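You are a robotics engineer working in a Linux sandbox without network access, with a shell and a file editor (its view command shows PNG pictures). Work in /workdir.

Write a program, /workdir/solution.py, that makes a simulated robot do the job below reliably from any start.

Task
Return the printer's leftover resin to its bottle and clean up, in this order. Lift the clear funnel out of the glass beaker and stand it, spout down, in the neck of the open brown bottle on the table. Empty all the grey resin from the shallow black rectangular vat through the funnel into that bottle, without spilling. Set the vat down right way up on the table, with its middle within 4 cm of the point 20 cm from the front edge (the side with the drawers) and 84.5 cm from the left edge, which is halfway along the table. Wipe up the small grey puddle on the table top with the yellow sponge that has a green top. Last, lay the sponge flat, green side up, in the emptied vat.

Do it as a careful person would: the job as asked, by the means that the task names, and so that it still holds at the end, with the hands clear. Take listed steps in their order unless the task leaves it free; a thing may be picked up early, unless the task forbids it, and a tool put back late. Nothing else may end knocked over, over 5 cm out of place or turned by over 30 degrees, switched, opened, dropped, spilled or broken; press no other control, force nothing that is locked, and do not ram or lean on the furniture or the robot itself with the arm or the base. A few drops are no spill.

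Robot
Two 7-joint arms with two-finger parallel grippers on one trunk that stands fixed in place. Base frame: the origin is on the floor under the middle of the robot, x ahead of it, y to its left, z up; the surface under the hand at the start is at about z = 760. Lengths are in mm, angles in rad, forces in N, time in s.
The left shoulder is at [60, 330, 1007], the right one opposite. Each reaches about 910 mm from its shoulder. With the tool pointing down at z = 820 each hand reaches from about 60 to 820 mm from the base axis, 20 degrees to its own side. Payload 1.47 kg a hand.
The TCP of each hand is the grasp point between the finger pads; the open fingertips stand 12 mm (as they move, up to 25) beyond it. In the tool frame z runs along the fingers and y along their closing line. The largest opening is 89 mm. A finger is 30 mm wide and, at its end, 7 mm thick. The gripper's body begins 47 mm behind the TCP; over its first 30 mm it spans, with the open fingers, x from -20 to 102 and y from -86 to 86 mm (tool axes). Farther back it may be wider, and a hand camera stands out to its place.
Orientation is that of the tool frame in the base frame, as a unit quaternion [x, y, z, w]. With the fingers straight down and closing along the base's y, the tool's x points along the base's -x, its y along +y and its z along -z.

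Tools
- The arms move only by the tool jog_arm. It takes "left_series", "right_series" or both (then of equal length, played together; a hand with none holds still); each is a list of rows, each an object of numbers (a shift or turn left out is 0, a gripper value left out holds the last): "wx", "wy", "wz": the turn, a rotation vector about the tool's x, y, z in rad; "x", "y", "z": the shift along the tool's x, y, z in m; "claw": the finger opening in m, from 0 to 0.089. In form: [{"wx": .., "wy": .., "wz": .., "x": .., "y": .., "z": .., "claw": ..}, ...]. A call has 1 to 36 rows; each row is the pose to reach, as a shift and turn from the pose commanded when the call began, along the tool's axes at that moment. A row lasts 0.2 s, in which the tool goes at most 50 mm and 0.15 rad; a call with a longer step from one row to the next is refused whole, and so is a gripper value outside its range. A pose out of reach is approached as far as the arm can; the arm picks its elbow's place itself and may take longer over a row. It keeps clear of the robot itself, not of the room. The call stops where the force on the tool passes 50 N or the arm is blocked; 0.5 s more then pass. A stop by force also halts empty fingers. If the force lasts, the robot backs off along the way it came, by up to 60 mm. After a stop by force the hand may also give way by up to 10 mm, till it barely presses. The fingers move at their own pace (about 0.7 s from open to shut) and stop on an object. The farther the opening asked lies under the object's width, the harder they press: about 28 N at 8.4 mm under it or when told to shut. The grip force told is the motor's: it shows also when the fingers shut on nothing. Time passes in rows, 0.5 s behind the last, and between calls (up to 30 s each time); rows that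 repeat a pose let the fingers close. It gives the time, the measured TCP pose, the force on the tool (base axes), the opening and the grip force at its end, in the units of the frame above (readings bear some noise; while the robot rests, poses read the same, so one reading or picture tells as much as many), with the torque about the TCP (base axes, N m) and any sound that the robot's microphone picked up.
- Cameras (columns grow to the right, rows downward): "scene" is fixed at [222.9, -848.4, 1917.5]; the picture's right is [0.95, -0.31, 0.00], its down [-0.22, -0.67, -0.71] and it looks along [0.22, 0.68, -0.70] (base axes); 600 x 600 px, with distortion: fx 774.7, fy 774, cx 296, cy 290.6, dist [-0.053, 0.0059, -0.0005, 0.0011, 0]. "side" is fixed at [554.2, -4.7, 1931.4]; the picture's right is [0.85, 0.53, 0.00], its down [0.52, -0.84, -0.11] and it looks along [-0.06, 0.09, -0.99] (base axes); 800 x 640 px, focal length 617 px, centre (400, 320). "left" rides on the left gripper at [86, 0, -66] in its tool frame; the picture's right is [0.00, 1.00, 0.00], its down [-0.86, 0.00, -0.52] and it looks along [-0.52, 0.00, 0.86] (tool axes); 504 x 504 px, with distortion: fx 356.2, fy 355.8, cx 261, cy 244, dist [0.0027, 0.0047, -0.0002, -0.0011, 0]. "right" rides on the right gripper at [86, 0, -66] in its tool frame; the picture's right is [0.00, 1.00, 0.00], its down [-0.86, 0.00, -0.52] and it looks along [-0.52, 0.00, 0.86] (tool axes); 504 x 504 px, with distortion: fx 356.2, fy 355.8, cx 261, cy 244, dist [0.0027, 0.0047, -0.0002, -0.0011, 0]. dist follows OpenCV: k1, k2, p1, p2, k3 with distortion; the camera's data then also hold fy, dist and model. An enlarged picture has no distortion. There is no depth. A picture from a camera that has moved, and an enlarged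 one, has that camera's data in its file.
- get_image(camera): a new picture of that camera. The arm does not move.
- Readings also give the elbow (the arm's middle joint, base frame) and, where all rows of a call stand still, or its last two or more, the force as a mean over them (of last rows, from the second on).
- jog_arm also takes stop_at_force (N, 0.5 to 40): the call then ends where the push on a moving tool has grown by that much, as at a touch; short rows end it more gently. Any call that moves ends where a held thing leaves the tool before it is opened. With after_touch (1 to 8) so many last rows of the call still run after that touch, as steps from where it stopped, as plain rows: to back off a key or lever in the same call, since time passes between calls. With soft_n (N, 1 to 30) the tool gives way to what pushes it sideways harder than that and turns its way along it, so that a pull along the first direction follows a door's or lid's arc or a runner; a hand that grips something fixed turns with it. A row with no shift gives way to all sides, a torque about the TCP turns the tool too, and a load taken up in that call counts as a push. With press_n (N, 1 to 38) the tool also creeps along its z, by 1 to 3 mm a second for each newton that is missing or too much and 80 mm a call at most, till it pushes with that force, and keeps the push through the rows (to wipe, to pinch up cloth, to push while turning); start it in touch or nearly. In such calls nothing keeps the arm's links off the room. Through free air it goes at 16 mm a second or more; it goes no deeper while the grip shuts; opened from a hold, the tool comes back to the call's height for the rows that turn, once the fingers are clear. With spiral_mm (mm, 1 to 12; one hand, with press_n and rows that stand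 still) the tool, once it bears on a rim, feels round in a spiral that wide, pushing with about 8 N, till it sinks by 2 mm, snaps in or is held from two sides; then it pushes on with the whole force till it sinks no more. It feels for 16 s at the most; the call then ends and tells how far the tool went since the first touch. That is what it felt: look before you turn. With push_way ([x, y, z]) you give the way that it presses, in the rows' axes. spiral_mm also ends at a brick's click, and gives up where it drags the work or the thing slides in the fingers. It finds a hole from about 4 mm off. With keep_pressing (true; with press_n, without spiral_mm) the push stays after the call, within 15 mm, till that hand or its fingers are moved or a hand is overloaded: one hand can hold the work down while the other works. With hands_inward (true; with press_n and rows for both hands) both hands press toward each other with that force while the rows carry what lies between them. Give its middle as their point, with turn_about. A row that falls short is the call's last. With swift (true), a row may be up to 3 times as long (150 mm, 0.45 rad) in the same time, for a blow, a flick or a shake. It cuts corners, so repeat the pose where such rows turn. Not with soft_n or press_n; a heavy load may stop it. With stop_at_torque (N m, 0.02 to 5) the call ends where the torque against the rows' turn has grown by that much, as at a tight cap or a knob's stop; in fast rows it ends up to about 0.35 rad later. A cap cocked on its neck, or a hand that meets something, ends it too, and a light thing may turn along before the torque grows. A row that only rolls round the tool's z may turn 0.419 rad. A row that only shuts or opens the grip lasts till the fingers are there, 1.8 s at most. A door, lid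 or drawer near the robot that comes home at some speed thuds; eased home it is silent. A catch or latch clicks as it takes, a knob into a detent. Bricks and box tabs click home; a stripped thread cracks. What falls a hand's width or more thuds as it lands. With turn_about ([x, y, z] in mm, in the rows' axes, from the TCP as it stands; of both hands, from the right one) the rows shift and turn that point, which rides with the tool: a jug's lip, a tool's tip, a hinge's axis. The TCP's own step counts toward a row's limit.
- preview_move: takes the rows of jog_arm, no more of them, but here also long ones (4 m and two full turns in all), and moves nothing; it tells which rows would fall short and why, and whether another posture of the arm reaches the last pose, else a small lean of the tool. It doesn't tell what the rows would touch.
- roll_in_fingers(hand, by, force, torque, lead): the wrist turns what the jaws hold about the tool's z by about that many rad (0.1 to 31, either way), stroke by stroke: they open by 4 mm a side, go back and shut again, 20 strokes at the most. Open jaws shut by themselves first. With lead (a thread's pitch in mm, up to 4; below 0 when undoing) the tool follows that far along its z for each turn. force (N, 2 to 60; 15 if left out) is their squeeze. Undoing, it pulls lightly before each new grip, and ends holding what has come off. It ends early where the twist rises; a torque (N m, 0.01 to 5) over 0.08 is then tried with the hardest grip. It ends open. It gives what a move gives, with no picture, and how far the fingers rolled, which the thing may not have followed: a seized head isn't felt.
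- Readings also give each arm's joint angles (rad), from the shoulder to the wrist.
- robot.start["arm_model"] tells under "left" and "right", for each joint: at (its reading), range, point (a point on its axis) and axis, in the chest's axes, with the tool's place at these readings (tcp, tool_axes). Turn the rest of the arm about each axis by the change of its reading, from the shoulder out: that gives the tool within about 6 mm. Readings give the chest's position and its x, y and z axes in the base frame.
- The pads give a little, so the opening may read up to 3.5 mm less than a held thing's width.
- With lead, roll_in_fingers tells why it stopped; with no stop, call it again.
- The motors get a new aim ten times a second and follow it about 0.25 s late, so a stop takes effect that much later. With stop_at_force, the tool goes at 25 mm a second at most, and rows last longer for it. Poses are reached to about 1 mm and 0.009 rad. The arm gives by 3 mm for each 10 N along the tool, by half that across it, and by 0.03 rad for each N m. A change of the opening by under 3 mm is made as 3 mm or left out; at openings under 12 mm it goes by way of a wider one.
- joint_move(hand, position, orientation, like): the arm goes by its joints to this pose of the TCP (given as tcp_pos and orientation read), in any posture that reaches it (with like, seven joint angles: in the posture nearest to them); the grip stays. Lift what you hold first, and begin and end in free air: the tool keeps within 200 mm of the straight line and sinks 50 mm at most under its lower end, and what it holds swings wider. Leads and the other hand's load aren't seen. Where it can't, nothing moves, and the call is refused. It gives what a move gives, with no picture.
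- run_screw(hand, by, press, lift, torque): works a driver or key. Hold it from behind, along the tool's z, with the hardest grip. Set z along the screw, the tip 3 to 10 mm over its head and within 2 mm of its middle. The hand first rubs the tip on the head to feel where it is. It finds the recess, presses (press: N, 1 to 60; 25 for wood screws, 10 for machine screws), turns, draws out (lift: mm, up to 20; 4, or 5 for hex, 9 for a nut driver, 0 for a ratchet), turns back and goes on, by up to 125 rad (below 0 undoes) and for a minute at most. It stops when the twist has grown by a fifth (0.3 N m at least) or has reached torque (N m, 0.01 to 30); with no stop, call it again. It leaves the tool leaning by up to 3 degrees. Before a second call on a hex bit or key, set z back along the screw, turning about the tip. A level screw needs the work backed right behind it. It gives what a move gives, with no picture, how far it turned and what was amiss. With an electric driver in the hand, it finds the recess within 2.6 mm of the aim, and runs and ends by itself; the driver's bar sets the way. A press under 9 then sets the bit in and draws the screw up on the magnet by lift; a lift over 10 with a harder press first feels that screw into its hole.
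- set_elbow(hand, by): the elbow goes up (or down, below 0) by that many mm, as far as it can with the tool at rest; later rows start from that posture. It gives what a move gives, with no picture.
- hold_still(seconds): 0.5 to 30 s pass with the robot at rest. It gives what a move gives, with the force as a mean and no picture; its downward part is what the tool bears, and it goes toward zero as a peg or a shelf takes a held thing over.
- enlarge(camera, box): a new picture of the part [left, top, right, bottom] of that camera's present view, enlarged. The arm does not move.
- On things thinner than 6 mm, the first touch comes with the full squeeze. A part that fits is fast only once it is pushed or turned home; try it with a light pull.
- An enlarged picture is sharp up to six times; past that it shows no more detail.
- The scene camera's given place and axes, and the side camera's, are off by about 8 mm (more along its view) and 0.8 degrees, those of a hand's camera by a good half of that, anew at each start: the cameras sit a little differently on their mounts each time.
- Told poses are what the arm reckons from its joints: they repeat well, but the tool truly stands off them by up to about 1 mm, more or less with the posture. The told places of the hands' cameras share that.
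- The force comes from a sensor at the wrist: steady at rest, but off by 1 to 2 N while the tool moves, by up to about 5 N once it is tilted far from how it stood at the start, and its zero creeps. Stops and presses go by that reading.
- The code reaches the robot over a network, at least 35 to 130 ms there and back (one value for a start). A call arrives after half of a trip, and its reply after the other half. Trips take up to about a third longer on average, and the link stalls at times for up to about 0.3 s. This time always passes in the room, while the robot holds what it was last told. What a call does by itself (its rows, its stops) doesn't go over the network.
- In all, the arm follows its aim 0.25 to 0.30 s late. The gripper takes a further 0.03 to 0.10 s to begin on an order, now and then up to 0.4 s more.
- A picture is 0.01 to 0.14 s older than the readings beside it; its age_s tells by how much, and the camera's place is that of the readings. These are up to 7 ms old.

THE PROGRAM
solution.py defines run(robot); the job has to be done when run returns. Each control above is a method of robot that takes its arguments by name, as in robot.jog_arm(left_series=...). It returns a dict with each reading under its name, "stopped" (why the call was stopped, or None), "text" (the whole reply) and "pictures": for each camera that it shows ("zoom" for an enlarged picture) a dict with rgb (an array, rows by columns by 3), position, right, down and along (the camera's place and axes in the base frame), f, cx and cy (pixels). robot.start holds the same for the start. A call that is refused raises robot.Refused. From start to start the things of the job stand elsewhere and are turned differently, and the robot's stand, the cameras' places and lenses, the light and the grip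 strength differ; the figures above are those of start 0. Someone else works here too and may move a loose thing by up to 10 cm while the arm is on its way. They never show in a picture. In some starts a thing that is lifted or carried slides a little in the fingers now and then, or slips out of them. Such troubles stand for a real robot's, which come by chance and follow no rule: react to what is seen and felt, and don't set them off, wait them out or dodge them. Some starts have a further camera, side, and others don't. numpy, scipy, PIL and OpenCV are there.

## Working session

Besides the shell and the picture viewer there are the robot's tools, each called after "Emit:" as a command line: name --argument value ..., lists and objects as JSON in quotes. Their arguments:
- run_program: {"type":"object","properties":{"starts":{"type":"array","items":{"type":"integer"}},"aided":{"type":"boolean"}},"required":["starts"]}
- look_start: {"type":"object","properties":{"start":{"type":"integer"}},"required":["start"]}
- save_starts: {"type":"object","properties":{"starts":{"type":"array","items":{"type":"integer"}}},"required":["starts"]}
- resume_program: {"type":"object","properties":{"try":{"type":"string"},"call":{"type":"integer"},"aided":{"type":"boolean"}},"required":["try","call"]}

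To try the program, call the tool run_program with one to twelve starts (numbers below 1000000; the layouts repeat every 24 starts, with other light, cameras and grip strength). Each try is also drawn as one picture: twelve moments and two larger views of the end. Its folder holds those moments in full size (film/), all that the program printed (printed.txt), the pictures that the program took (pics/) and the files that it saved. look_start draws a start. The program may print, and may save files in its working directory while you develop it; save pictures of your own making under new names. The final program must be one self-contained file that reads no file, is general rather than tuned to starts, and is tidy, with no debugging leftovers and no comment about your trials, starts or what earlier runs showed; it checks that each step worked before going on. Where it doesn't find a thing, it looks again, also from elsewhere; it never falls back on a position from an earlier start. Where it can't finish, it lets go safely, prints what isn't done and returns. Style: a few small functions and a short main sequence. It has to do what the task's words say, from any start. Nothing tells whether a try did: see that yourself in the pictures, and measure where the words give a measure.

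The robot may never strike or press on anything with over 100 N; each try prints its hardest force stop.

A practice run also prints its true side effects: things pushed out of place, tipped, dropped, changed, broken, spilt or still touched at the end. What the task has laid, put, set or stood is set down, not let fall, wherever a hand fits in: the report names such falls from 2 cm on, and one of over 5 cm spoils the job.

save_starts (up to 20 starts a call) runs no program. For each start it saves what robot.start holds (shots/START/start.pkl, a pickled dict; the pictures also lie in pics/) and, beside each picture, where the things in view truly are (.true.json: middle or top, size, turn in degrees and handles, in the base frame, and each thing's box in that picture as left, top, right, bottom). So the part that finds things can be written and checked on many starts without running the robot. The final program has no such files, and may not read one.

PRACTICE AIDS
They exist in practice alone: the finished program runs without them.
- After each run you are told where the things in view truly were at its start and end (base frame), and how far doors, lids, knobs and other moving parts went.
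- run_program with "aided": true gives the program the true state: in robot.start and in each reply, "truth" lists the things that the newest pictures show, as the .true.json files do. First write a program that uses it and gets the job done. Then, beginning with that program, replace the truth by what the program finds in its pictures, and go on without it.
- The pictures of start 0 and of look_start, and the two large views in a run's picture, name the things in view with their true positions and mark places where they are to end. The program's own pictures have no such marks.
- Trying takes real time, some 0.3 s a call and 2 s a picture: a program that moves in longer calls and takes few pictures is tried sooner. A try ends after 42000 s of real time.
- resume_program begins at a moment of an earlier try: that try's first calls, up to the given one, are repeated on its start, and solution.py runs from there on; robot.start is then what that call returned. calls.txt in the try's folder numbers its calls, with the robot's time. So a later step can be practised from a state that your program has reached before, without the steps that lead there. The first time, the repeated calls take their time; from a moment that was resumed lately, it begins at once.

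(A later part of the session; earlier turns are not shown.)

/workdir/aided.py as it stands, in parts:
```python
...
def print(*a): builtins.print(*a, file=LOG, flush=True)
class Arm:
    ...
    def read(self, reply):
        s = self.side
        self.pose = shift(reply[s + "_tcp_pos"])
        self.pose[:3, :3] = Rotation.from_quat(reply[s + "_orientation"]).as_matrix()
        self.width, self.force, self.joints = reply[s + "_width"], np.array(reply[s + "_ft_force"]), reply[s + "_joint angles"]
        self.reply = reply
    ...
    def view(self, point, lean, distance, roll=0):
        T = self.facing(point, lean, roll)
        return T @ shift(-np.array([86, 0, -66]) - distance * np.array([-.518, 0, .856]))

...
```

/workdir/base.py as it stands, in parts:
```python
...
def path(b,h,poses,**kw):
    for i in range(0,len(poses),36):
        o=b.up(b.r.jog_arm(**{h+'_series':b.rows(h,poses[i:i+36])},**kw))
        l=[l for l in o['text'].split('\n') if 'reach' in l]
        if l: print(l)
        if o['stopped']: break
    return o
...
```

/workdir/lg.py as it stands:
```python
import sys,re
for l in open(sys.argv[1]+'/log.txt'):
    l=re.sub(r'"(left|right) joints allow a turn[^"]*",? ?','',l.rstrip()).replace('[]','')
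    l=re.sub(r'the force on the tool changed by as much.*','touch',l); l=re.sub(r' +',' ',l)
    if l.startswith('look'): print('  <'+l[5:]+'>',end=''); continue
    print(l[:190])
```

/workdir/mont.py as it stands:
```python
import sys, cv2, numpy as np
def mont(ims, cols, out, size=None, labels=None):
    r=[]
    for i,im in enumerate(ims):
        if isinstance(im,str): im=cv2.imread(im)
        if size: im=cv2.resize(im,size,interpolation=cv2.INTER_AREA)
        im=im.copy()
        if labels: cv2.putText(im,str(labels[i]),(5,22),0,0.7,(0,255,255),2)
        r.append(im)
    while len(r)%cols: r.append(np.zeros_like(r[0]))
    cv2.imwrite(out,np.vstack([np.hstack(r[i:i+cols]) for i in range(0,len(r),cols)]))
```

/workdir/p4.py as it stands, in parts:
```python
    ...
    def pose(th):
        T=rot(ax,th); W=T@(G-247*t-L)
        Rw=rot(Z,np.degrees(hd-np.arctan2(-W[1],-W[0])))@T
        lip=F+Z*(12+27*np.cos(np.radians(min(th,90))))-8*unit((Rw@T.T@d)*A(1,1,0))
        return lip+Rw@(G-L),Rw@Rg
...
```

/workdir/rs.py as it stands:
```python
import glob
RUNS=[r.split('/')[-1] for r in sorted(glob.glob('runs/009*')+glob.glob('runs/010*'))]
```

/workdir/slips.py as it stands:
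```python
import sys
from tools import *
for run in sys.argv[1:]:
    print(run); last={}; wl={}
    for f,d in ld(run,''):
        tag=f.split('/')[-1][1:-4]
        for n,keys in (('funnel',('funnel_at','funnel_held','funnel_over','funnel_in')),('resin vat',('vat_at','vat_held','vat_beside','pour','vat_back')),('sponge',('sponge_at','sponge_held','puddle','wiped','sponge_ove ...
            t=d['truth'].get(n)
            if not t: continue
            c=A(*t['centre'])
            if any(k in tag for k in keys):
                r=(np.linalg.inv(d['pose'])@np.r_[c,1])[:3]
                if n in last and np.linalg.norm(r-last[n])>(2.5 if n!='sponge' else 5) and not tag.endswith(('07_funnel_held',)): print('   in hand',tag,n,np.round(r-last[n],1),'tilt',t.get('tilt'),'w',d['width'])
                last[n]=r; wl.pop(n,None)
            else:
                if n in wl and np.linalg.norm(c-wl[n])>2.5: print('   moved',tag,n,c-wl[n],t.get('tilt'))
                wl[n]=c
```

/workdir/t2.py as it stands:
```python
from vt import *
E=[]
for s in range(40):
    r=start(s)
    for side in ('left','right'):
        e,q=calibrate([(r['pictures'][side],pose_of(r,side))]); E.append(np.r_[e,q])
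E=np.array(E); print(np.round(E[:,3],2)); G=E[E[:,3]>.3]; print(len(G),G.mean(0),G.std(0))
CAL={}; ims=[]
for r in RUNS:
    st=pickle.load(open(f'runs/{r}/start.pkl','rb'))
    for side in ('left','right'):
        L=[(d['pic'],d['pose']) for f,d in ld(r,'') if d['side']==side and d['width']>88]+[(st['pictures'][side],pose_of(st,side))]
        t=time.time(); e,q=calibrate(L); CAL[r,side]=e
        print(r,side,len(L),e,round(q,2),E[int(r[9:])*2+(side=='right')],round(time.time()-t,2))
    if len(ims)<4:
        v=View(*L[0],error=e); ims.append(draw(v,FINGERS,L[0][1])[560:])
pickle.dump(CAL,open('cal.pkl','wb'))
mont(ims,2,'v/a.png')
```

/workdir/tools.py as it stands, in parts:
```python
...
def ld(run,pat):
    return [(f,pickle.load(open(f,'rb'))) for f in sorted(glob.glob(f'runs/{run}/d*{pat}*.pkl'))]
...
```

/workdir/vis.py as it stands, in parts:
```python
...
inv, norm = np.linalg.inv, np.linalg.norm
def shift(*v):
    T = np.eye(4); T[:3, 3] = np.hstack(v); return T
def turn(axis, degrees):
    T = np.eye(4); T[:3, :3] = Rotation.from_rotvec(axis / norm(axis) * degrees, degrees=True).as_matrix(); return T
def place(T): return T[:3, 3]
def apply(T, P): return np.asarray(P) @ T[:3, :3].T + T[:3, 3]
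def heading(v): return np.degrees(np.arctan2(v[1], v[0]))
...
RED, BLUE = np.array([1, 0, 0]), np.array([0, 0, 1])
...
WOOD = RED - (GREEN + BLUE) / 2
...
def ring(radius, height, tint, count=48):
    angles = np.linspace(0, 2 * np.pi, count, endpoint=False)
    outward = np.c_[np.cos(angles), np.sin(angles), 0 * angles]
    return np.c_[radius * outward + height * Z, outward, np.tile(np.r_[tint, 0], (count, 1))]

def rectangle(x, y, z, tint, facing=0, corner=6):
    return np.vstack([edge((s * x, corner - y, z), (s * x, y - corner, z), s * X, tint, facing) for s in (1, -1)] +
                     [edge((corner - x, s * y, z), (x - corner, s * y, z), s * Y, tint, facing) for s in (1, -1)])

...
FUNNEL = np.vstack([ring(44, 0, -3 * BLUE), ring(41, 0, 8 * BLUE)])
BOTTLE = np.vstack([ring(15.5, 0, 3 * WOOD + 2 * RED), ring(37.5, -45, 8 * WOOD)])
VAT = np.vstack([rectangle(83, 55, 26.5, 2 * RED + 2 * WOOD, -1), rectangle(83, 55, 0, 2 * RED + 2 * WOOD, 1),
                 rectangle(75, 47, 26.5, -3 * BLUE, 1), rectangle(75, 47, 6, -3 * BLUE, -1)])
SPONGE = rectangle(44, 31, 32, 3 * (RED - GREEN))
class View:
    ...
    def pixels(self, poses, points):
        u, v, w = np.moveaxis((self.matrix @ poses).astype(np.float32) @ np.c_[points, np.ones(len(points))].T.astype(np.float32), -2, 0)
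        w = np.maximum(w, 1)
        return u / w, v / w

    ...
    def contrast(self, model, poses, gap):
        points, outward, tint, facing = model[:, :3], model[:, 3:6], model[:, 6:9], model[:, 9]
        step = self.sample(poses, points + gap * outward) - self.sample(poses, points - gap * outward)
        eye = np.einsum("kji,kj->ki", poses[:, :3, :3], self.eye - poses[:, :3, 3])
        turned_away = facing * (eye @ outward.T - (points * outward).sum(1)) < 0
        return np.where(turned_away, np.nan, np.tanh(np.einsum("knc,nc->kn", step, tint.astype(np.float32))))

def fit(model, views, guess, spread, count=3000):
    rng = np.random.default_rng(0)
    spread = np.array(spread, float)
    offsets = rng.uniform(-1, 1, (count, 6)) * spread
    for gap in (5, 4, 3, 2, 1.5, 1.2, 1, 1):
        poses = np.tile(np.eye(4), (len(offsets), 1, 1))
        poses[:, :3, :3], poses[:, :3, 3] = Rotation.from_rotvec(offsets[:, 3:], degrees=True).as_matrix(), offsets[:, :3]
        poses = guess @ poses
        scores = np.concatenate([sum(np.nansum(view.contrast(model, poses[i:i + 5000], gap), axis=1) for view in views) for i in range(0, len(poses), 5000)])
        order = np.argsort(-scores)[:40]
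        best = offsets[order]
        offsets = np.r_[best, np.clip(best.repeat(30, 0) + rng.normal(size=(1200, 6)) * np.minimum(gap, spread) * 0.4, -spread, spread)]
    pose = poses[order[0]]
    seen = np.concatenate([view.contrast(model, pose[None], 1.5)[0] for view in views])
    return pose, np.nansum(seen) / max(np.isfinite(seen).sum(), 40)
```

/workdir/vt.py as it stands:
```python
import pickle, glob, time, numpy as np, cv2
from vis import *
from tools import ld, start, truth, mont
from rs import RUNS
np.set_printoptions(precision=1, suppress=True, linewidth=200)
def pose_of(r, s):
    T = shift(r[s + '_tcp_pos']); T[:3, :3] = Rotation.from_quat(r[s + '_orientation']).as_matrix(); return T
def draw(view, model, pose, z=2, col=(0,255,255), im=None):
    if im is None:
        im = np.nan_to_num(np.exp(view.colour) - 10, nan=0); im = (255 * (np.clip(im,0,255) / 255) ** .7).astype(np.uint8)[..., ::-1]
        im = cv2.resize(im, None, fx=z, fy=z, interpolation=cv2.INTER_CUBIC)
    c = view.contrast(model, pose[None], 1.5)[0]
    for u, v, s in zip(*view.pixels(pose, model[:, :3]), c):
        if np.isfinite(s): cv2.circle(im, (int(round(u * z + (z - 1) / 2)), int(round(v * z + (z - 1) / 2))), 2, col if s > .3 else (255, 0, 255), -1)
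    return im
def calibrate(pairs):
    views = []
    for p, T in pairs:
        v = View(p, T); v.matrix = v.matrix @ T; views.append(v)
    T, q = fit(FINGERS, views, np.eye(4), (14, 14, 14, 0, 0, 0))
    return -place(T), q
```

View /workdir/v/a.png

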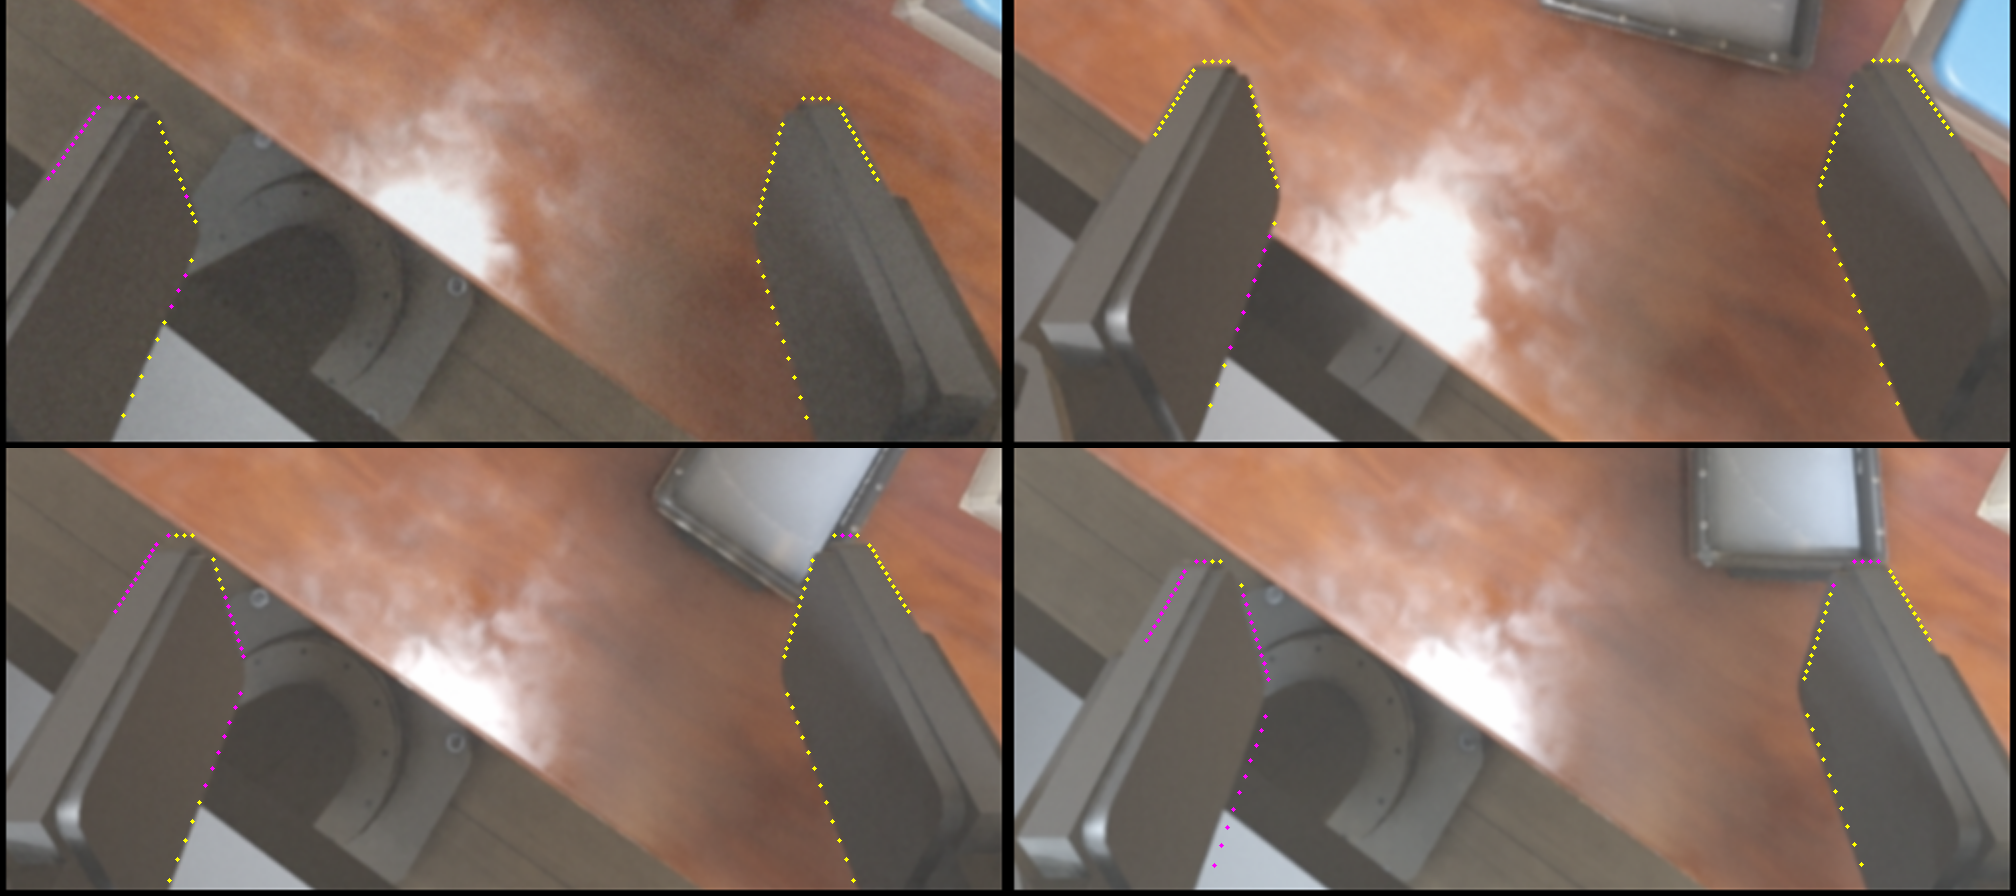

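```bash
cd /workdir && python3 - <<'E'
import re
s=open('vis.py').read()
s=s.replace("    for gap in (5, 4, 3, 2, 1.5, 1.2, 1, 1):\n","    pixel = min(norm(view.eye - place(guess)) for view in views) / 356\n    for gap in np.geomspace(5, 1.2 * pixel, 10):\n")
s=s.replace("view.contrast(model, pose[None], 1.5)[0] for view in views])\n    return","view.contrast(model, pose[None], 2 * pixel)[0] for view in views])\n    return")
open('vis.py','w').write(s)
s=open('vt.py').read()
s=s.replace("v.matrix = v.matrix @ T;","v.matrix = v.matrix @ T; v.eye = apply(inv(T), v.eye);")
s+='''
import os
CAL = pickle.load(open('cal.pkl', 'rb')) if os.path.exists('cal.pkl') else {}
def mk(r, d): return View(d['pic'], d['pose'], d['width'], CAL[r, d['side']])
def t_funnel(t):
    t = t['funnel']; return shift(np.array(t['centre']) - 4.5 * turn(Z, t['yaw'])[:3, 0] + 43 * Z)
def t_bottle(t): return shift(np.array(t['grey resin bottle']['centre']) + 84 * Z)
def t_vat(t):
    t = t['resin vat']; return shift(np.array(t['centre']) - 13.2 * Z) @ turn(Z, t['yaw'])
def t_sponge(t):
    c = np.array(t['sponge']['corners']); e = max((c[1] - c[0], c[2] - c[1]), key=lambda v: norm(v[:2]))
    return shift(np.array(t['sponge']['centre']) - 16 * Z) @ turn(Z, heading(e))
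def yawerr(A, B): return (heading(A[:3, 0]) - heading(B[:3, 0]) + 90) % 180 - 90
'''
open('vt.py','w').write(s)
E
python3 t2.py | tail -21 | head -8
cat > t3.py <<'E'
from vt import *
import sys
rng=np.random.default_rng(1); ims=[]
for name,model,tf,tags,yaw in (('funnel',FUNNEL,t_funnel,('funnel_hover','funnel_left','vat_beside'),0),('bottle',BOTTLE,t_bottle,('bottle','funnel_over'),0),('vat',VAT,t_vat,('vat_far','vat_hover','vat_set'),90),('sponge',SPONGE,t_sponge,('sponge_far','sponge_hover'),90)):
  for tag in tags:
    out=[];t0=time.time()
    for r in RUNS:
        f,d=ld(r,tag)[-1]; v=mk(r,d); T=tf(d['truth'])
        G=shift(*rng.uniform(-80,80,2),0)@T
        P,q=fit(model,[v],G,(120,120,0,0,0,yaw),30000 if yaw else 6000)
        e=place(P)-place(T); out.append('%.1f,%.1f%s q%.2f'%(e[0],e[1],',%.1f'%yawerr(P,T) if yaw else '',q))
        if r==RUNS[3]: ims.append(draw(v,model,P))
    print(name,tag,' | '.join(out),'%.1fs'%((time.time()-t0)/10))
mont(ims,4,'v/a.png',(500,500))
E
python3 t3.py
```

```text
80 [-0.6  0.1  0.6  0.5] [4.2 3.  4.5 0.1]
009_start1 left 4 [-7.9  2.2  9. ] 0.49 [-8.5  1.5  8.6  0.4] 0.31
009_start1 right 2 [0.3 7.2 5.5] 0.46 [0.3 7.3 5.5 0.7] 0.16
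009_start2 left 4 [ 2.1  0.5 -4. ] 0.55 [ 1.8  1.4 -4.1  0.5] 0.29
009_start2 right 2 [-2.2 -2.9 -0.1] 0.53 [-1.5 -3.  -0.1  0.5] 0.15
010_start13 left 3 [ 0.2 -3.7  1.8] 0.49 [ 0.4 -2.8  2.1  0.5] 0.22
010_start13 right 3 [1.8 1.5 2. ] 0.53 [2.1 1.3 3.2 0.6] 0.22
010_start14 left 4 [-0.4  3.9  6.1] 0.48 [-0.6  5.2  6.3  0.5] 0.29
funnel funnel_hover 0.6,0.2 q0.54 | -0.2,-0.7 q0.64 | -2.0,2.7 q0.44 | -1.7,0.4 q0.82 | -0.6,0.1 q0.89 | -0.3,0.1 q0.77 | -0.8,0.0 q0.76 | -3.3,1.4 q0.86 | -0.9,1.0 q0.83 | -2.3,3.6 q0.76 0.1s
funnel funnel_left -4.0,-0.5 q0.43 | -2.3,-1.0 q0.54 | -0.5,1.1 q0.50 | -2.6,0.9 q0.75 | -0.7,-0.5 q0.77 | 0.1,-1.4 q0.78 | -1.0,-0.1 q0.74 | -3.8,2.1 q0.71 | -0.8,1.3 q0.80 | -0.9,1.7 q0.51 0.1s
funnel vat_beside -6.2,-0.3 q0.58 | -1.0,-0.3 q0.82 | -1.7,0.6 q0.79 | -1.0,1.7 q0.68 | -0.1,1.9 q0.91 | -0.1,-3.1 q0.76 | -1.1,1.4 q0.72 | -1.5,3.1 q0.94 | 0.2,-1.3 q0.79 | 0.2,0.3 q0.93 0.1s
bottle bottle 0.1,1.1 q0.72 | 0.6,-0.3 q0.62 | -0.5,2.2 q0.66 | 0.2,-0.5 q0.55 | 0.2,0.5 q0.57 | -1.3,1.3 q0.67 | -1.1,0.5 q0.78 | -2.5,0.1 q0.70 | 3.0,0.6 q0.56 | 0.8,0.3 q0.60 0.1s
bottle funnel_over 0.1,-0.5 q0.66 | -0.4,-1.4 q0.60 | 0.5,3.2 q0.51 | -1.4,-1.7 q0.53 | -0.4,-0.9 q0.56 | 0.6,-0.3 q0.57 | -0.1,-0.2 q0.53 | -1.7,0.6 q0.51 | -0.2,1.6 q0.45 | -0.4,3.4 q0.62 0.1s
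vat vat_far 1.3,1.2,0.1 q0.76 | 6.5,-0.6,-0.1 q0.66 | 7.0,2.9,0.7 q0.71 | 1.0,1.3,-0.2 q0.62 | 3.4,2.0,-0.5 q0.74 | 0.7,-1.8,0.2 q0.57 | -2.0,2.6,0.5 q0.67 | 1.1,1.7,0.7 q0.62 | 0.1,0.8,0.2 q0.62 | 4.3,-3.0,-1.3 q0.70 0.5s
vat vat_hover 1.6,1.8,0.5 q0.64 | 1.6,-1.0,0.4 q0.61 | 0.1,1.0,0.3 q0.66 | 0.2,1.4,-0.8 q0.61 | 1.2,2.2,0.2 q0.60 | 0.5,-0.5,-0.5 q0.60 | -1.3,2.2,0.0 q0.67 | -0.5,2.4,0.4 q0.59 | -1.5,0.2,-0.1 q0.51 | -0.2,-0.7,-0.1 q0.60 0.6s
vat vat_set 3.2,5.3,0.1 q0.79 | -4.8,-2.5,0.4 q0.49 | 7.7,0.7,-0.2 q0.59 | -4.2,6.5,-0.8 q0.53 | -6.0,-0.8,0.7 q0.48 | -4.8,2.8,-0.4 q0.48 | -5.3,6.5,0.4 q0.60 | 4.0,3.8,0.5 q0.37 | -6.0,4.1,0.2 q0.50 | 1.9,4.8,-0.1 q0.44 0.6s
sponge sponge_far 0.9,3.2,0.5 q0.66 | 3.2,-0.3,-0.3 q0.67 | 1.6,-1.7,-0.2 q0.68 | 1.5,-3.7,0.5 q0.68 | 2.1,-0.8,-0.2 q0.69 | 0.7,-0.3,-0.1 q0.67 | -0.2,-1.4,-0.1 q0.70 | -3.2,2.2,-0.4 q0.69 | 0.5,-4.2,0.0 q0.69 | -0.0,0.4,0.2 q0.70 0.2s
sponge sponge_hover -1.3,-2.4,0.8 q0.61 | 3.6,-0.5,-0.4 q0.63 | 2.7,-1.4,-0.3 q0.66 | 0.6,1.8,0.7 q0.65 | 0.6,-2.1,-0.0 q0.67 | 2.7,0.4,-0.0 q0.60 | -0.8,-2.1,0.0 q0.68 | -3.3,1.4,-0.2 q0.65 | 0.1,-3.9,0.3 q0.66 | -1.3,0.6,0.0 q0.68 0.2s
```

View /workdir/v/a.png

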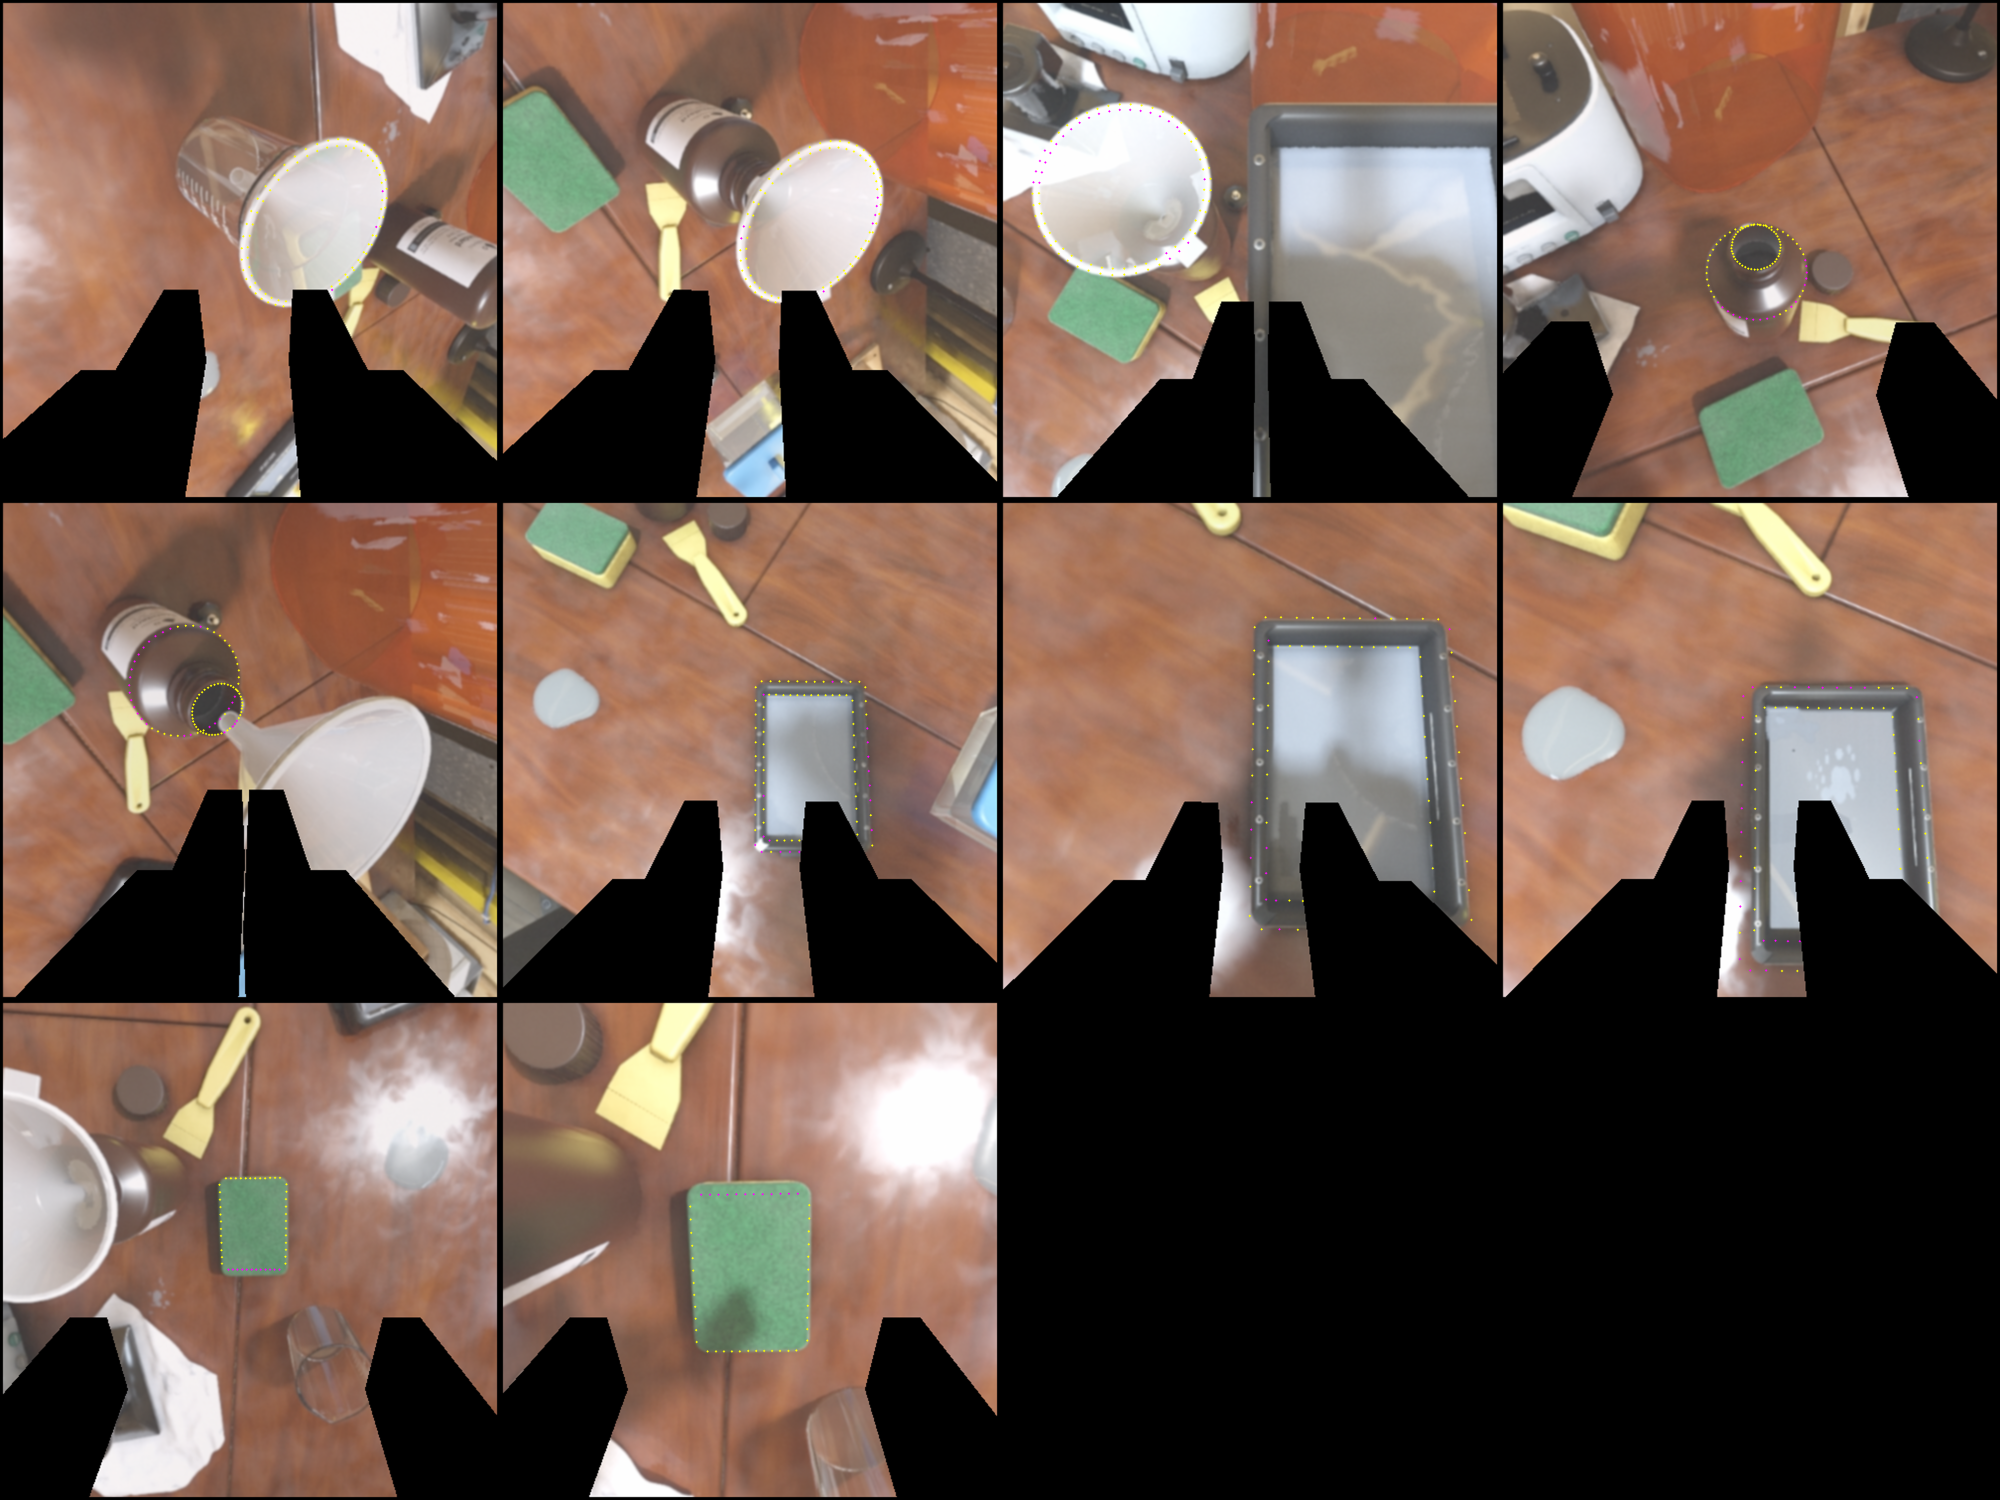

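```bash
cd /workdir && cat > t4.py <<'E'
from vt import *
def ortho(v,T,z,hx,hy,k=4):
    g=np.stack(np.meshgrid(np.arange(-hx,hx,1/k),np.arange(-hy,hy,1/k)),-1); P=np.c_[g.reshape(-1,2),np.full(g[...,0].size,z)]
    u,w=v.pixels(T,P); return cv2.remap(v.colour,u.reshape(g.shape[:2]),w.reshape(g.shape[:2]),cv2.INTER_LINEAR,borderValue=(np.nan,)*3)
def show(L,hx,hy,k=4):
    im=np.nan_to_num(np.exp(np.nanmean(L,0))-10); im=(255*(np.clip(im,0,255)/255)**.6).astype(np.uint8)[...,::-1].copy()
    for x in range(-hx,hx,10):
        cv2.line(im,((x+hx)*k,hy*k-5),((x+hx)*k,hy*k+5),(0,255,255),1)
    for y in range(-hy,hy,10):
        cv2.line(im,(hx*k-5,(y+hy)*k),(hx*k+5,(y+hy)*k),(0,255,255),1)
    return im
ims=[]
for tags,z in ((('vat_hover','vat_at','vat_far'),26.5),(('vat_hover','vat_at','vat_far'),8),(('vat_set',),26.5),(('vat_set',),4),(('survey',),0)):
    L=[ortho(mk(r,d),t_vat(d['truth']),z,100,70) for r in RUNS for tag in tags for f,d in ld(r,tag) if 'resin vat' in d['truth']]
    ims.append(show(L,100,70))
L=[ortho(mk(r,d),t_sponge(d['truth']),32,100,70) for r in RUNS for tag in ('sponge_hover','sponge_at') for f,d in ld(r,tag)]
ims.append(show(L,100,70))
mont(ims,2,'v/a.png')
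f,d=ld(RUNS[0],'sponge_hover')[0]; print(d['truth']['sponge'])
f,d=ld(RUNS[0],'vat_hover')[0]; print(d['truth']['resin vat'])
E
python3 t4.py 2>/dev/null
```

```text
{'name': 'sponge', 'centre': [684.0, 201.0, 776.0], 'corners': [[730.0, 230.0, 763.0], [675.0, 254.0, 763.0], [638.0, 172.0, 789.0], [693.0, 148.0, 763.0]], 'top_z': 792.0}
{'name': 'resin vat', 'centre': [607.0, -162.0, 773.0], 'size': [181.0, 110.0, 27.0], 'yaw': 162.0, 'tilt': 0, 'foot_top_z': [760.0, 787.0]}
```

View /workdir/v/a.png

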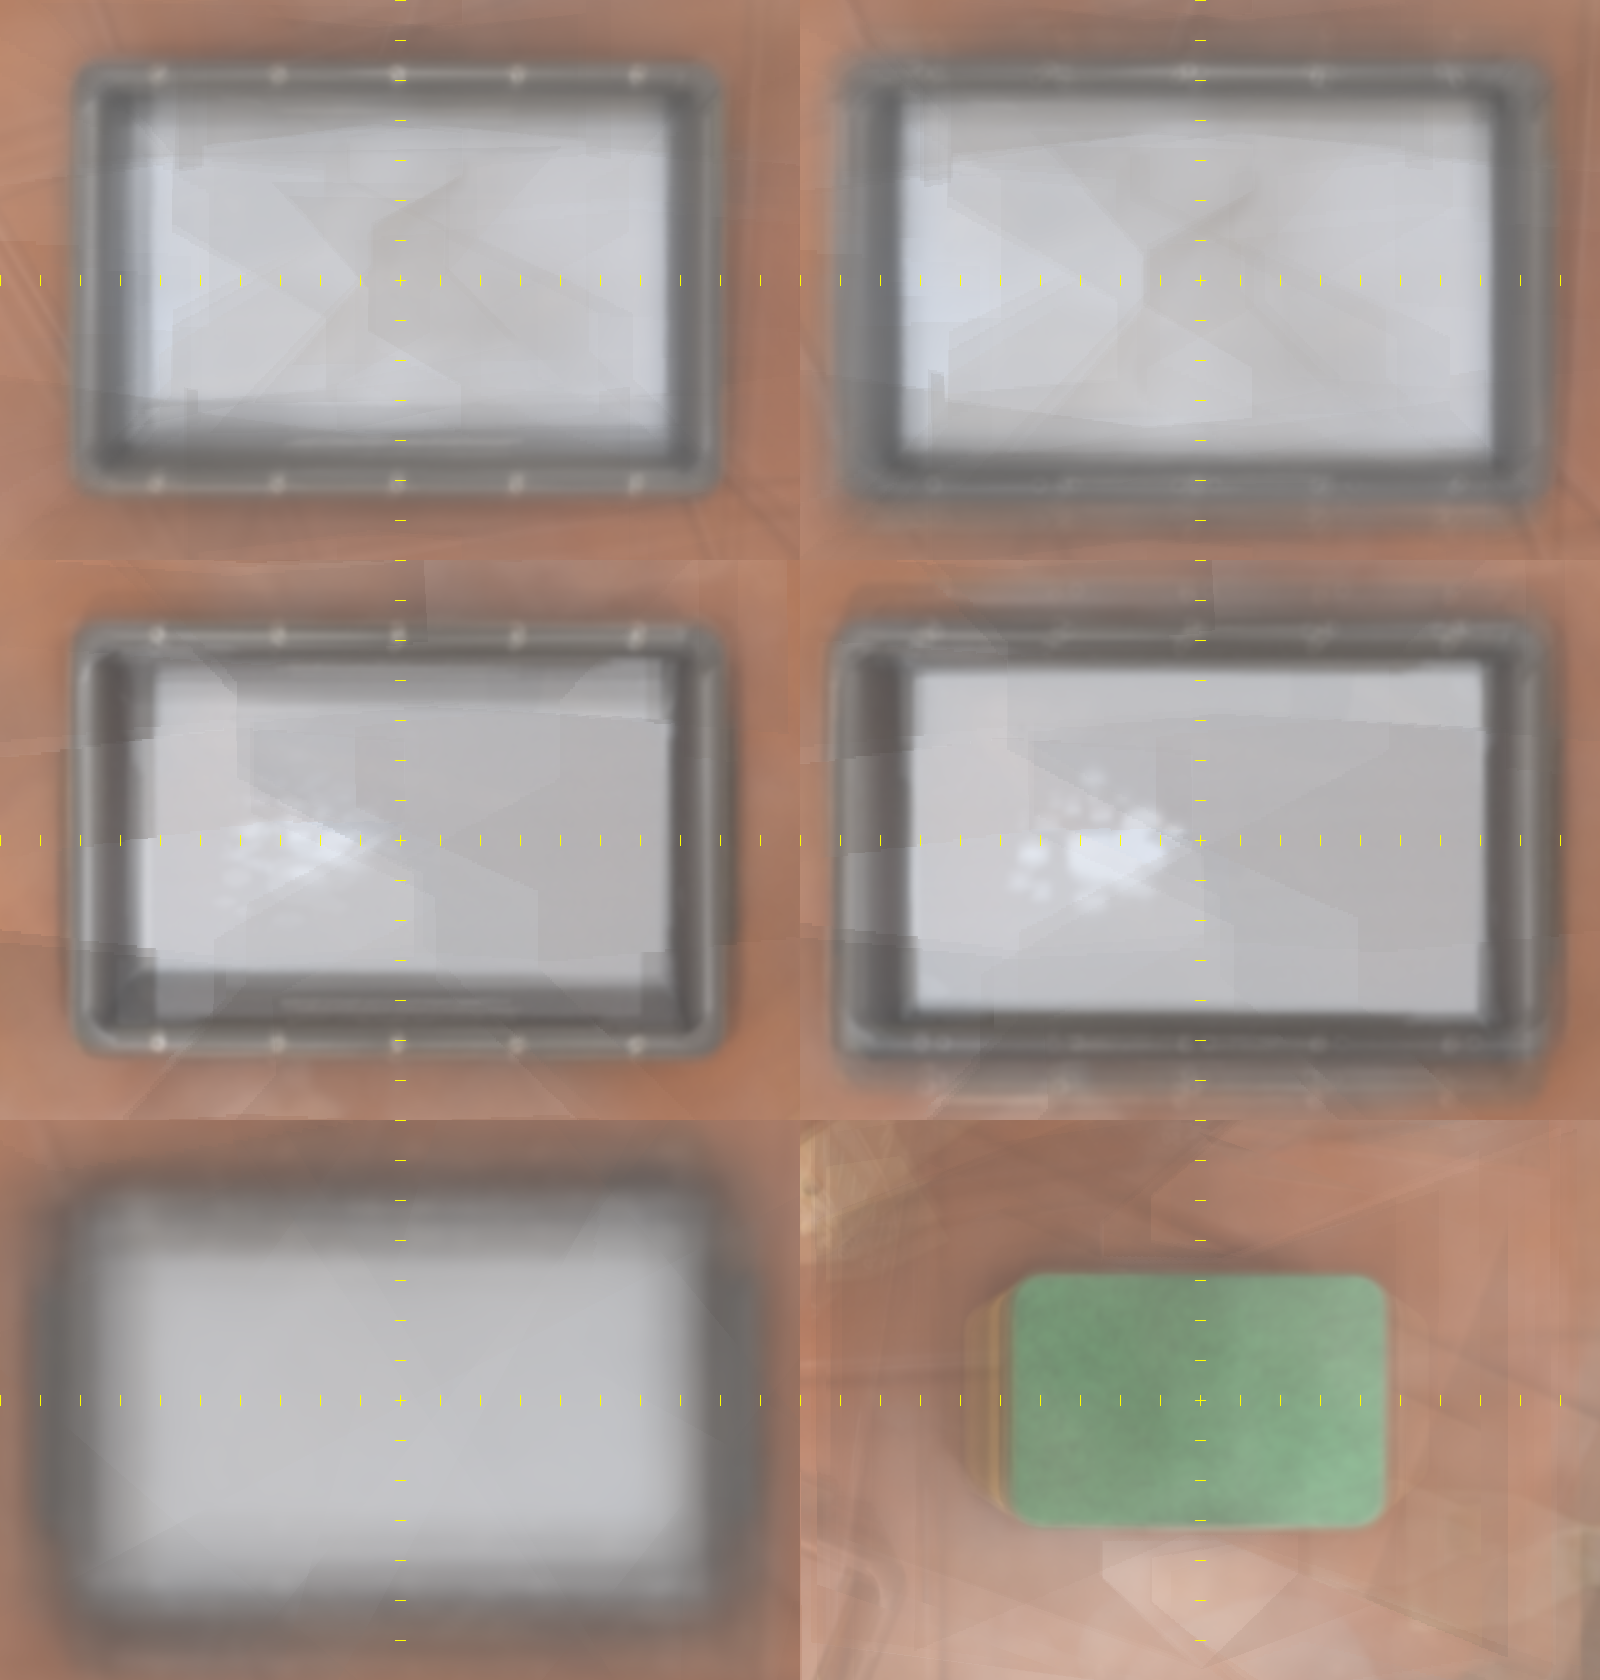

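```bash
cd /workdir && cat > t5.py <<'E'
from vt import *
# mean edge position per wall: profile of contrast along the outward offset, both opposite walls summed
def profile(tags,tf,make,vals,name):
    D=[(mk(r,d),tf(d['truth'])) for r in RUNS for tag in tags for f,d in ld(r,tag)]
    out=[np.nanmean(np.concatenate([v.contrast(make(a),T[None],.6)[0] for v,T in D])) for a in vals]
    print(name,' '.join('%g:%.2f'%(a,o) for a,o in zip(vals,out)))
W=2*RED+2*WOOD
F=('vat_hover','vat_at','vat_far')
for tags in (F,('vat_set',)):
    print(tags)
    profile(tags,t_vat,lambda a:rectangle(a,54,26.5,W,-1)[:24],np.arange(78,85.),'top x')
    profile(tags,t_vat,lambda a:rectangle(81,a,26.5,W,-1)[24:],np.arange(51,58.),'top y')
    profile(tags,t_vat,lambda a:rectangle(a,54,0,W,1)[:24],np.arange(78,94.),'bot x')
    profile(tags,t_vat,lambda a:rectangle(81,a,0,W,1)[24:],np.arange(51,58.),'bot y')
    profile(tags,t_vat,lambda a:rectangle(a,45,26.5,-3*BLUE,1)[:24],np.arange(70,79.),'intop x')
    profile(tags,t_vat,lambda a:rectangle(73,a,26.5,-3*BLUE,1)[24:],np.arange(42,51.),'intop y')
    profile(tags,t_vat,lambda a:rectangle(a,45,6,-3*BLUE,-1)[:24],np.arange(68,79.),'floor x')
    profile(tags,t_vat,lambda a:rectangle(73,a,6,-3*BLUE,-1)[24:],np.arange(40,50.),'floor y')
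for tags in (('funnel_hover','funnel_at'),('vat_beside',)):
  profile(tags,t_funnel,lambda a:ring(a,0,-3*BLUE),np.arange(38,48.),'funnel')
for z in (-42,-45,-48):profile(('bottle','funnel_over'),t_bottle,lambda a:ring(a,z,8*WOOD),np.arange(34,41.),'shoulder%d'%z)
profile(('bottle','funnel_over'),t_bottle,lambda a:ring(a,0,3*WOOD+2*RED),np.arange(12,21.),'neck')
E
python3 t5.py 2>/dev/null
```

```text
('vat_hover', 'vat_at', 'vat_far')
top x 78:-0.01 79:0.09 80:0.24 81:0.28 82:0.24 83:0.25 84:0.21
top y 51:0.16 52:0.09 53:0.04 54:0.14 55:0.22 56:0.21 57:0.16
bot x 78:nan 79:nan 80:nan 81:nan 82:nan 83:nan 84:nan 85:nan 86:nan 87:nan 88:nan 89:nan 90:nan 91:nan 92:nan 93:nan
bot y 51:0.10 52:-0.08 53:-0.17 54:nan 55:nan 56:nan 57:nan
intop x 70:nan 71:nan 72:nan 73:nan 74:nan 75:nan 76:nan 77:nan 78:nan
intop y 42:0.23 43:0.23 44:0.26 45:0.25 46:0.22 47:0.13 48:0.02 49:-0.19 50:-0.35
floor x 68:0.06 69:0.09 70:0.10 71:0.13 72:0.23 73:0.36 74:0.42 75:0.39 76:0.33 77:0.19 78:0.06
floor y 40:0.04 41:0.07 42:0.11 43:0.17 44:0.23 45:0.34 46:0.35 47:0.31 48:0.21 49:0.10
('vat_set',)
top x 78:-0.03 79:-0.07 80:0.03 81:0.17 82:0.25 83:0.28 84:0.29
top y 51:0.07 52:0.07 53:0.23 54:0.23 55:0.19 56:0.17 57:0.15
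bot x 78:nan 79:nan 80:nan 81:nan 82:nan 83:nan 84:nan 85:nan 86:nan 87:nan 88:nan 89:nan 90:nan 91:nan 92:nan 93:nan
bot y 51:0.06 52:-0.17 53:-0.13 54:nan 55:nan 56:nan 57:nan
intop x 70:nan 71:nan 72:nan 73:nan 74:nan 75:nan 76:nan 77:nan 78:nan
intop y 42:0.19 43:0.40 44:0.46 45:0.42 46:0.19 47:-0.08 48:-0.26 49:-0.34 50:-0.34
floor x 68:0.09 69:0.20 70:0.43 71:0.59 72:0.58 73:0.43 74:0.27 75:0.13 76:-0.03 77:-0.15 78:-0.21
floor y 40:0.30 41:0.52 42:0.64 43:0.54 44:0.42 45:0.29 46:0.20 47:0.04 48:-0.06 49:-0.07
funnel 38:0.04 39:0.03 40:-0.02 41:-0.13 42:-0.06 43:0.18 44:0.44 45:0.54 46:0.37 47:0.23
funnel 38:-0.04 39:-0.07 40:-0.12 41:-0.14 42:-0.05 43:0.20 44:0.41 45:0.48 46:0.36 47:0.19
shoulder-42 34:0.14 35:0.16 36:0.16 37:0.19 38:0.21 39:0.19 40:0.14
shoulder-45 34:0.12 35:0.13 36:0.14 37:0.16 38:0.19 39:0.19 40:0.17
shoulder-48 34:0.11 35:0.11 36:0.11 37:0.13 38:0.17 39:0.18 40:0.17
neck 12:0.07 13:0.15 14:0.30 15:0.46 16:0.45 17:0.26 18:0.11 19:0.06 20:0.05
```

```bash
cd /workdir && python3 -c "
from tools import *
from rs import RUNS
ims=[];lab=[]
for r in ('010_start5','010_start3','010_start13'):
  for tag in ('vat_beside','pour30','pour65','poured'):
    f,d=ld(r,tag)[0]; ims.append((255*(d['pic']['rgb'][...,::-1]/255)**.7).astype(np.uint8)); lab.append(r[9:]+tag)
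mont(ims,4,'v/a.png',None,lab)
"; python3 slips.py 010_start5 010_start3 010_start4; python3 lg.py runs/010_start5 | sed -n 32,52p | cut -c1-150
```

```text
010_start5
   in hand 18_vat_beside resin vat [-5.6  0.5 11. ] tilt 5 w 8.4
   in hand 24_pour88 resin vat [3.3 0.  2.5] tilt 86 w 8.4
   in hand 26_poured resin vat [-0.6  4.   3.6] tilt 9 w 8.7
   moved 27_vat_back funnel [ 2.  5. -1.] 13
   in hand 27_vat_back resin vat [ 0.4 -0.8 -2.9] tilt 6 w 8.4
   moved 27_vat_back grey resin bottle [2. 4. 0.] 0
   in hand 32_sponge_held sponge [-1.2  0.5  6.1] tilt None w 44.7
   in hand 35_sponge_held sponge [ 2.8 -3.5 -6.8] tilt None w 44.7
   in hand 36_wiped sponge [-2.4  3.3  7.1] tilt None w 44.1
010_start3
   in hand 18_vat_beside resin vat [-1.2 -0.2  2.2] tilt 1 w 8.0
   in hand 32_sponge_held sponge [0.1 0.9 6.8] tilt None w 45.2
   in hand 35_sponge_held sponge [ 0.  -2.6 -6. ] tilt None w 46.1
   in hand 36_wiped sponge [-0.1  2.7  7. ] tilt None w 45.2
010_start4
   in hand 21_pour30 resin vat [-1.6 -0.1  3.2] tilt 30 w 8.0
   in hand 26_poured resin vat [1.5 2.2 0.2] tilt 1 w 8.0
   in hand 32_sponge_held sponge [-2.1 -0.5  5.7] tilt None w 45.2
   in hand 35_sponge_held sponge [ 5.9 -3.8 -5.6] tilt None w 45.6
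   in hand 36_wiped sponge [-5.5  3.3  5.2] tilt None w 45.2
 l 75.7 [ 477. -213. 812.] err 0.7 0.2 w 8.1 28.2 F [ 0. 0.3 -4.9] q [ 0.5 0.7 0.4 1.7 0.2 0.4 -0.9] 
 truth resin vat [530.0, -222.0, 788.0] -86.0 1
  <15 vat_held> l 78.9 [ 477. -212. 877.] err 0.6 0.2 w 8.1 27.6 F [ 0.1 0.2 -4.2] q [ 0.5 0.6 0.4 1.7 0.2 0.5 -0.9] 
 truth resin vat [529.0, -222.0, 853.0] -86.0 1
  <16 vat_held> l 85.7 [ 457. -183. 1039.] err 1.3 0.3 w 8.1 27.5 F [-0.2 0.3 -4.2] q [ 1.2 0.3 -0.2 1.6 -0.4 0.9 0.9] 
 truth resin vat [481.0, -138.0, 1015.0] -15.0 1
  <17 vat_held> l 93.6 [ 592. 124. 1038.] err 1.0 0.2 w 8.1 27.6 F [-0.2 0.2 -4.6] q [ 0.8 -0. -0.5 2.1 -0.1 0.6 0.2] 
 l 97.2 [ 645. 240. 1039.] err 0.6 0.2 w 8.4 27.9 F [-0.4 0. -4.4] q [ 0.7 0. -0.6 2. 0.1 0.6 -0.2] 
 truth resin vat [670.0, 285.0, 1003.0] -16.0 5
  <18 vat_beside> l 100.0 [ 618. 181. 1029.] err 0.4 0.5 w 8.4 27.5 F [-0.4 0.6 -4.5] q [ 0.8 -0. -0.5 2.1 -0. 0.6 0. ] 
 truth resin vat [644.0, 225.0, 992.0] -16.0 5
  <19 pour0> l 103.5 [ 637. 204. 1043.] err 1.1 0.2 w 8.4 27.1 F [-0.1 -0.1 -4.4] q [ 0.7 0.1 -0.5 1.9 0.1 0.8 -0.6] 
 truth resin vat [678.0, 244.0, 1015.0] -39.0 15
  <20 pour15> l 111.3 [ 671. 226. 1055.] err 0.8 0.2 w 8.4 27.9 F [-0.5 0.2 -4.1] q [ 0.6 0.2 -0.4 1.7 0.1 0.9 -1.3] 
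 truth resin vat [730.0, 241.0, 1037.0] -69.0 30
  <21 pour30> l 119.1 [ 689. 225. 1062.] err 0.5 0.1 w 8.4 28.3 F [-0.2 -0.2 -4.4] q [ 0.5 0.2 -0.4 1.8 0.1 0.6 -1.8] 
 truth resin vat [753.0, 216.0, 1056.0] -87.0 45
  <22 pour45> l 125.2 [ 686. 219. 1063.] err 0.7 0.4 w 8.4 27.7 F [-0.1 -0.1 -4.1] q [ 0.5 0.1 -0.3 2.1 0.1 0.2 -2.1] 
 truth resin vat [746.0, 194.0, 1073.0] -89.0 65
  <23 pour65> l 131.2 [ 668. 216. 1054.] err 0.5 0.2 w 8.4 27.9 F [-0.7 -0.8 -4.4] q [-0. 0.1 0.2 2.3 0.1 -0.5 -2.3] 
 truth resin vat [718.0, 179.0, 1079.0] -78.0 86
```

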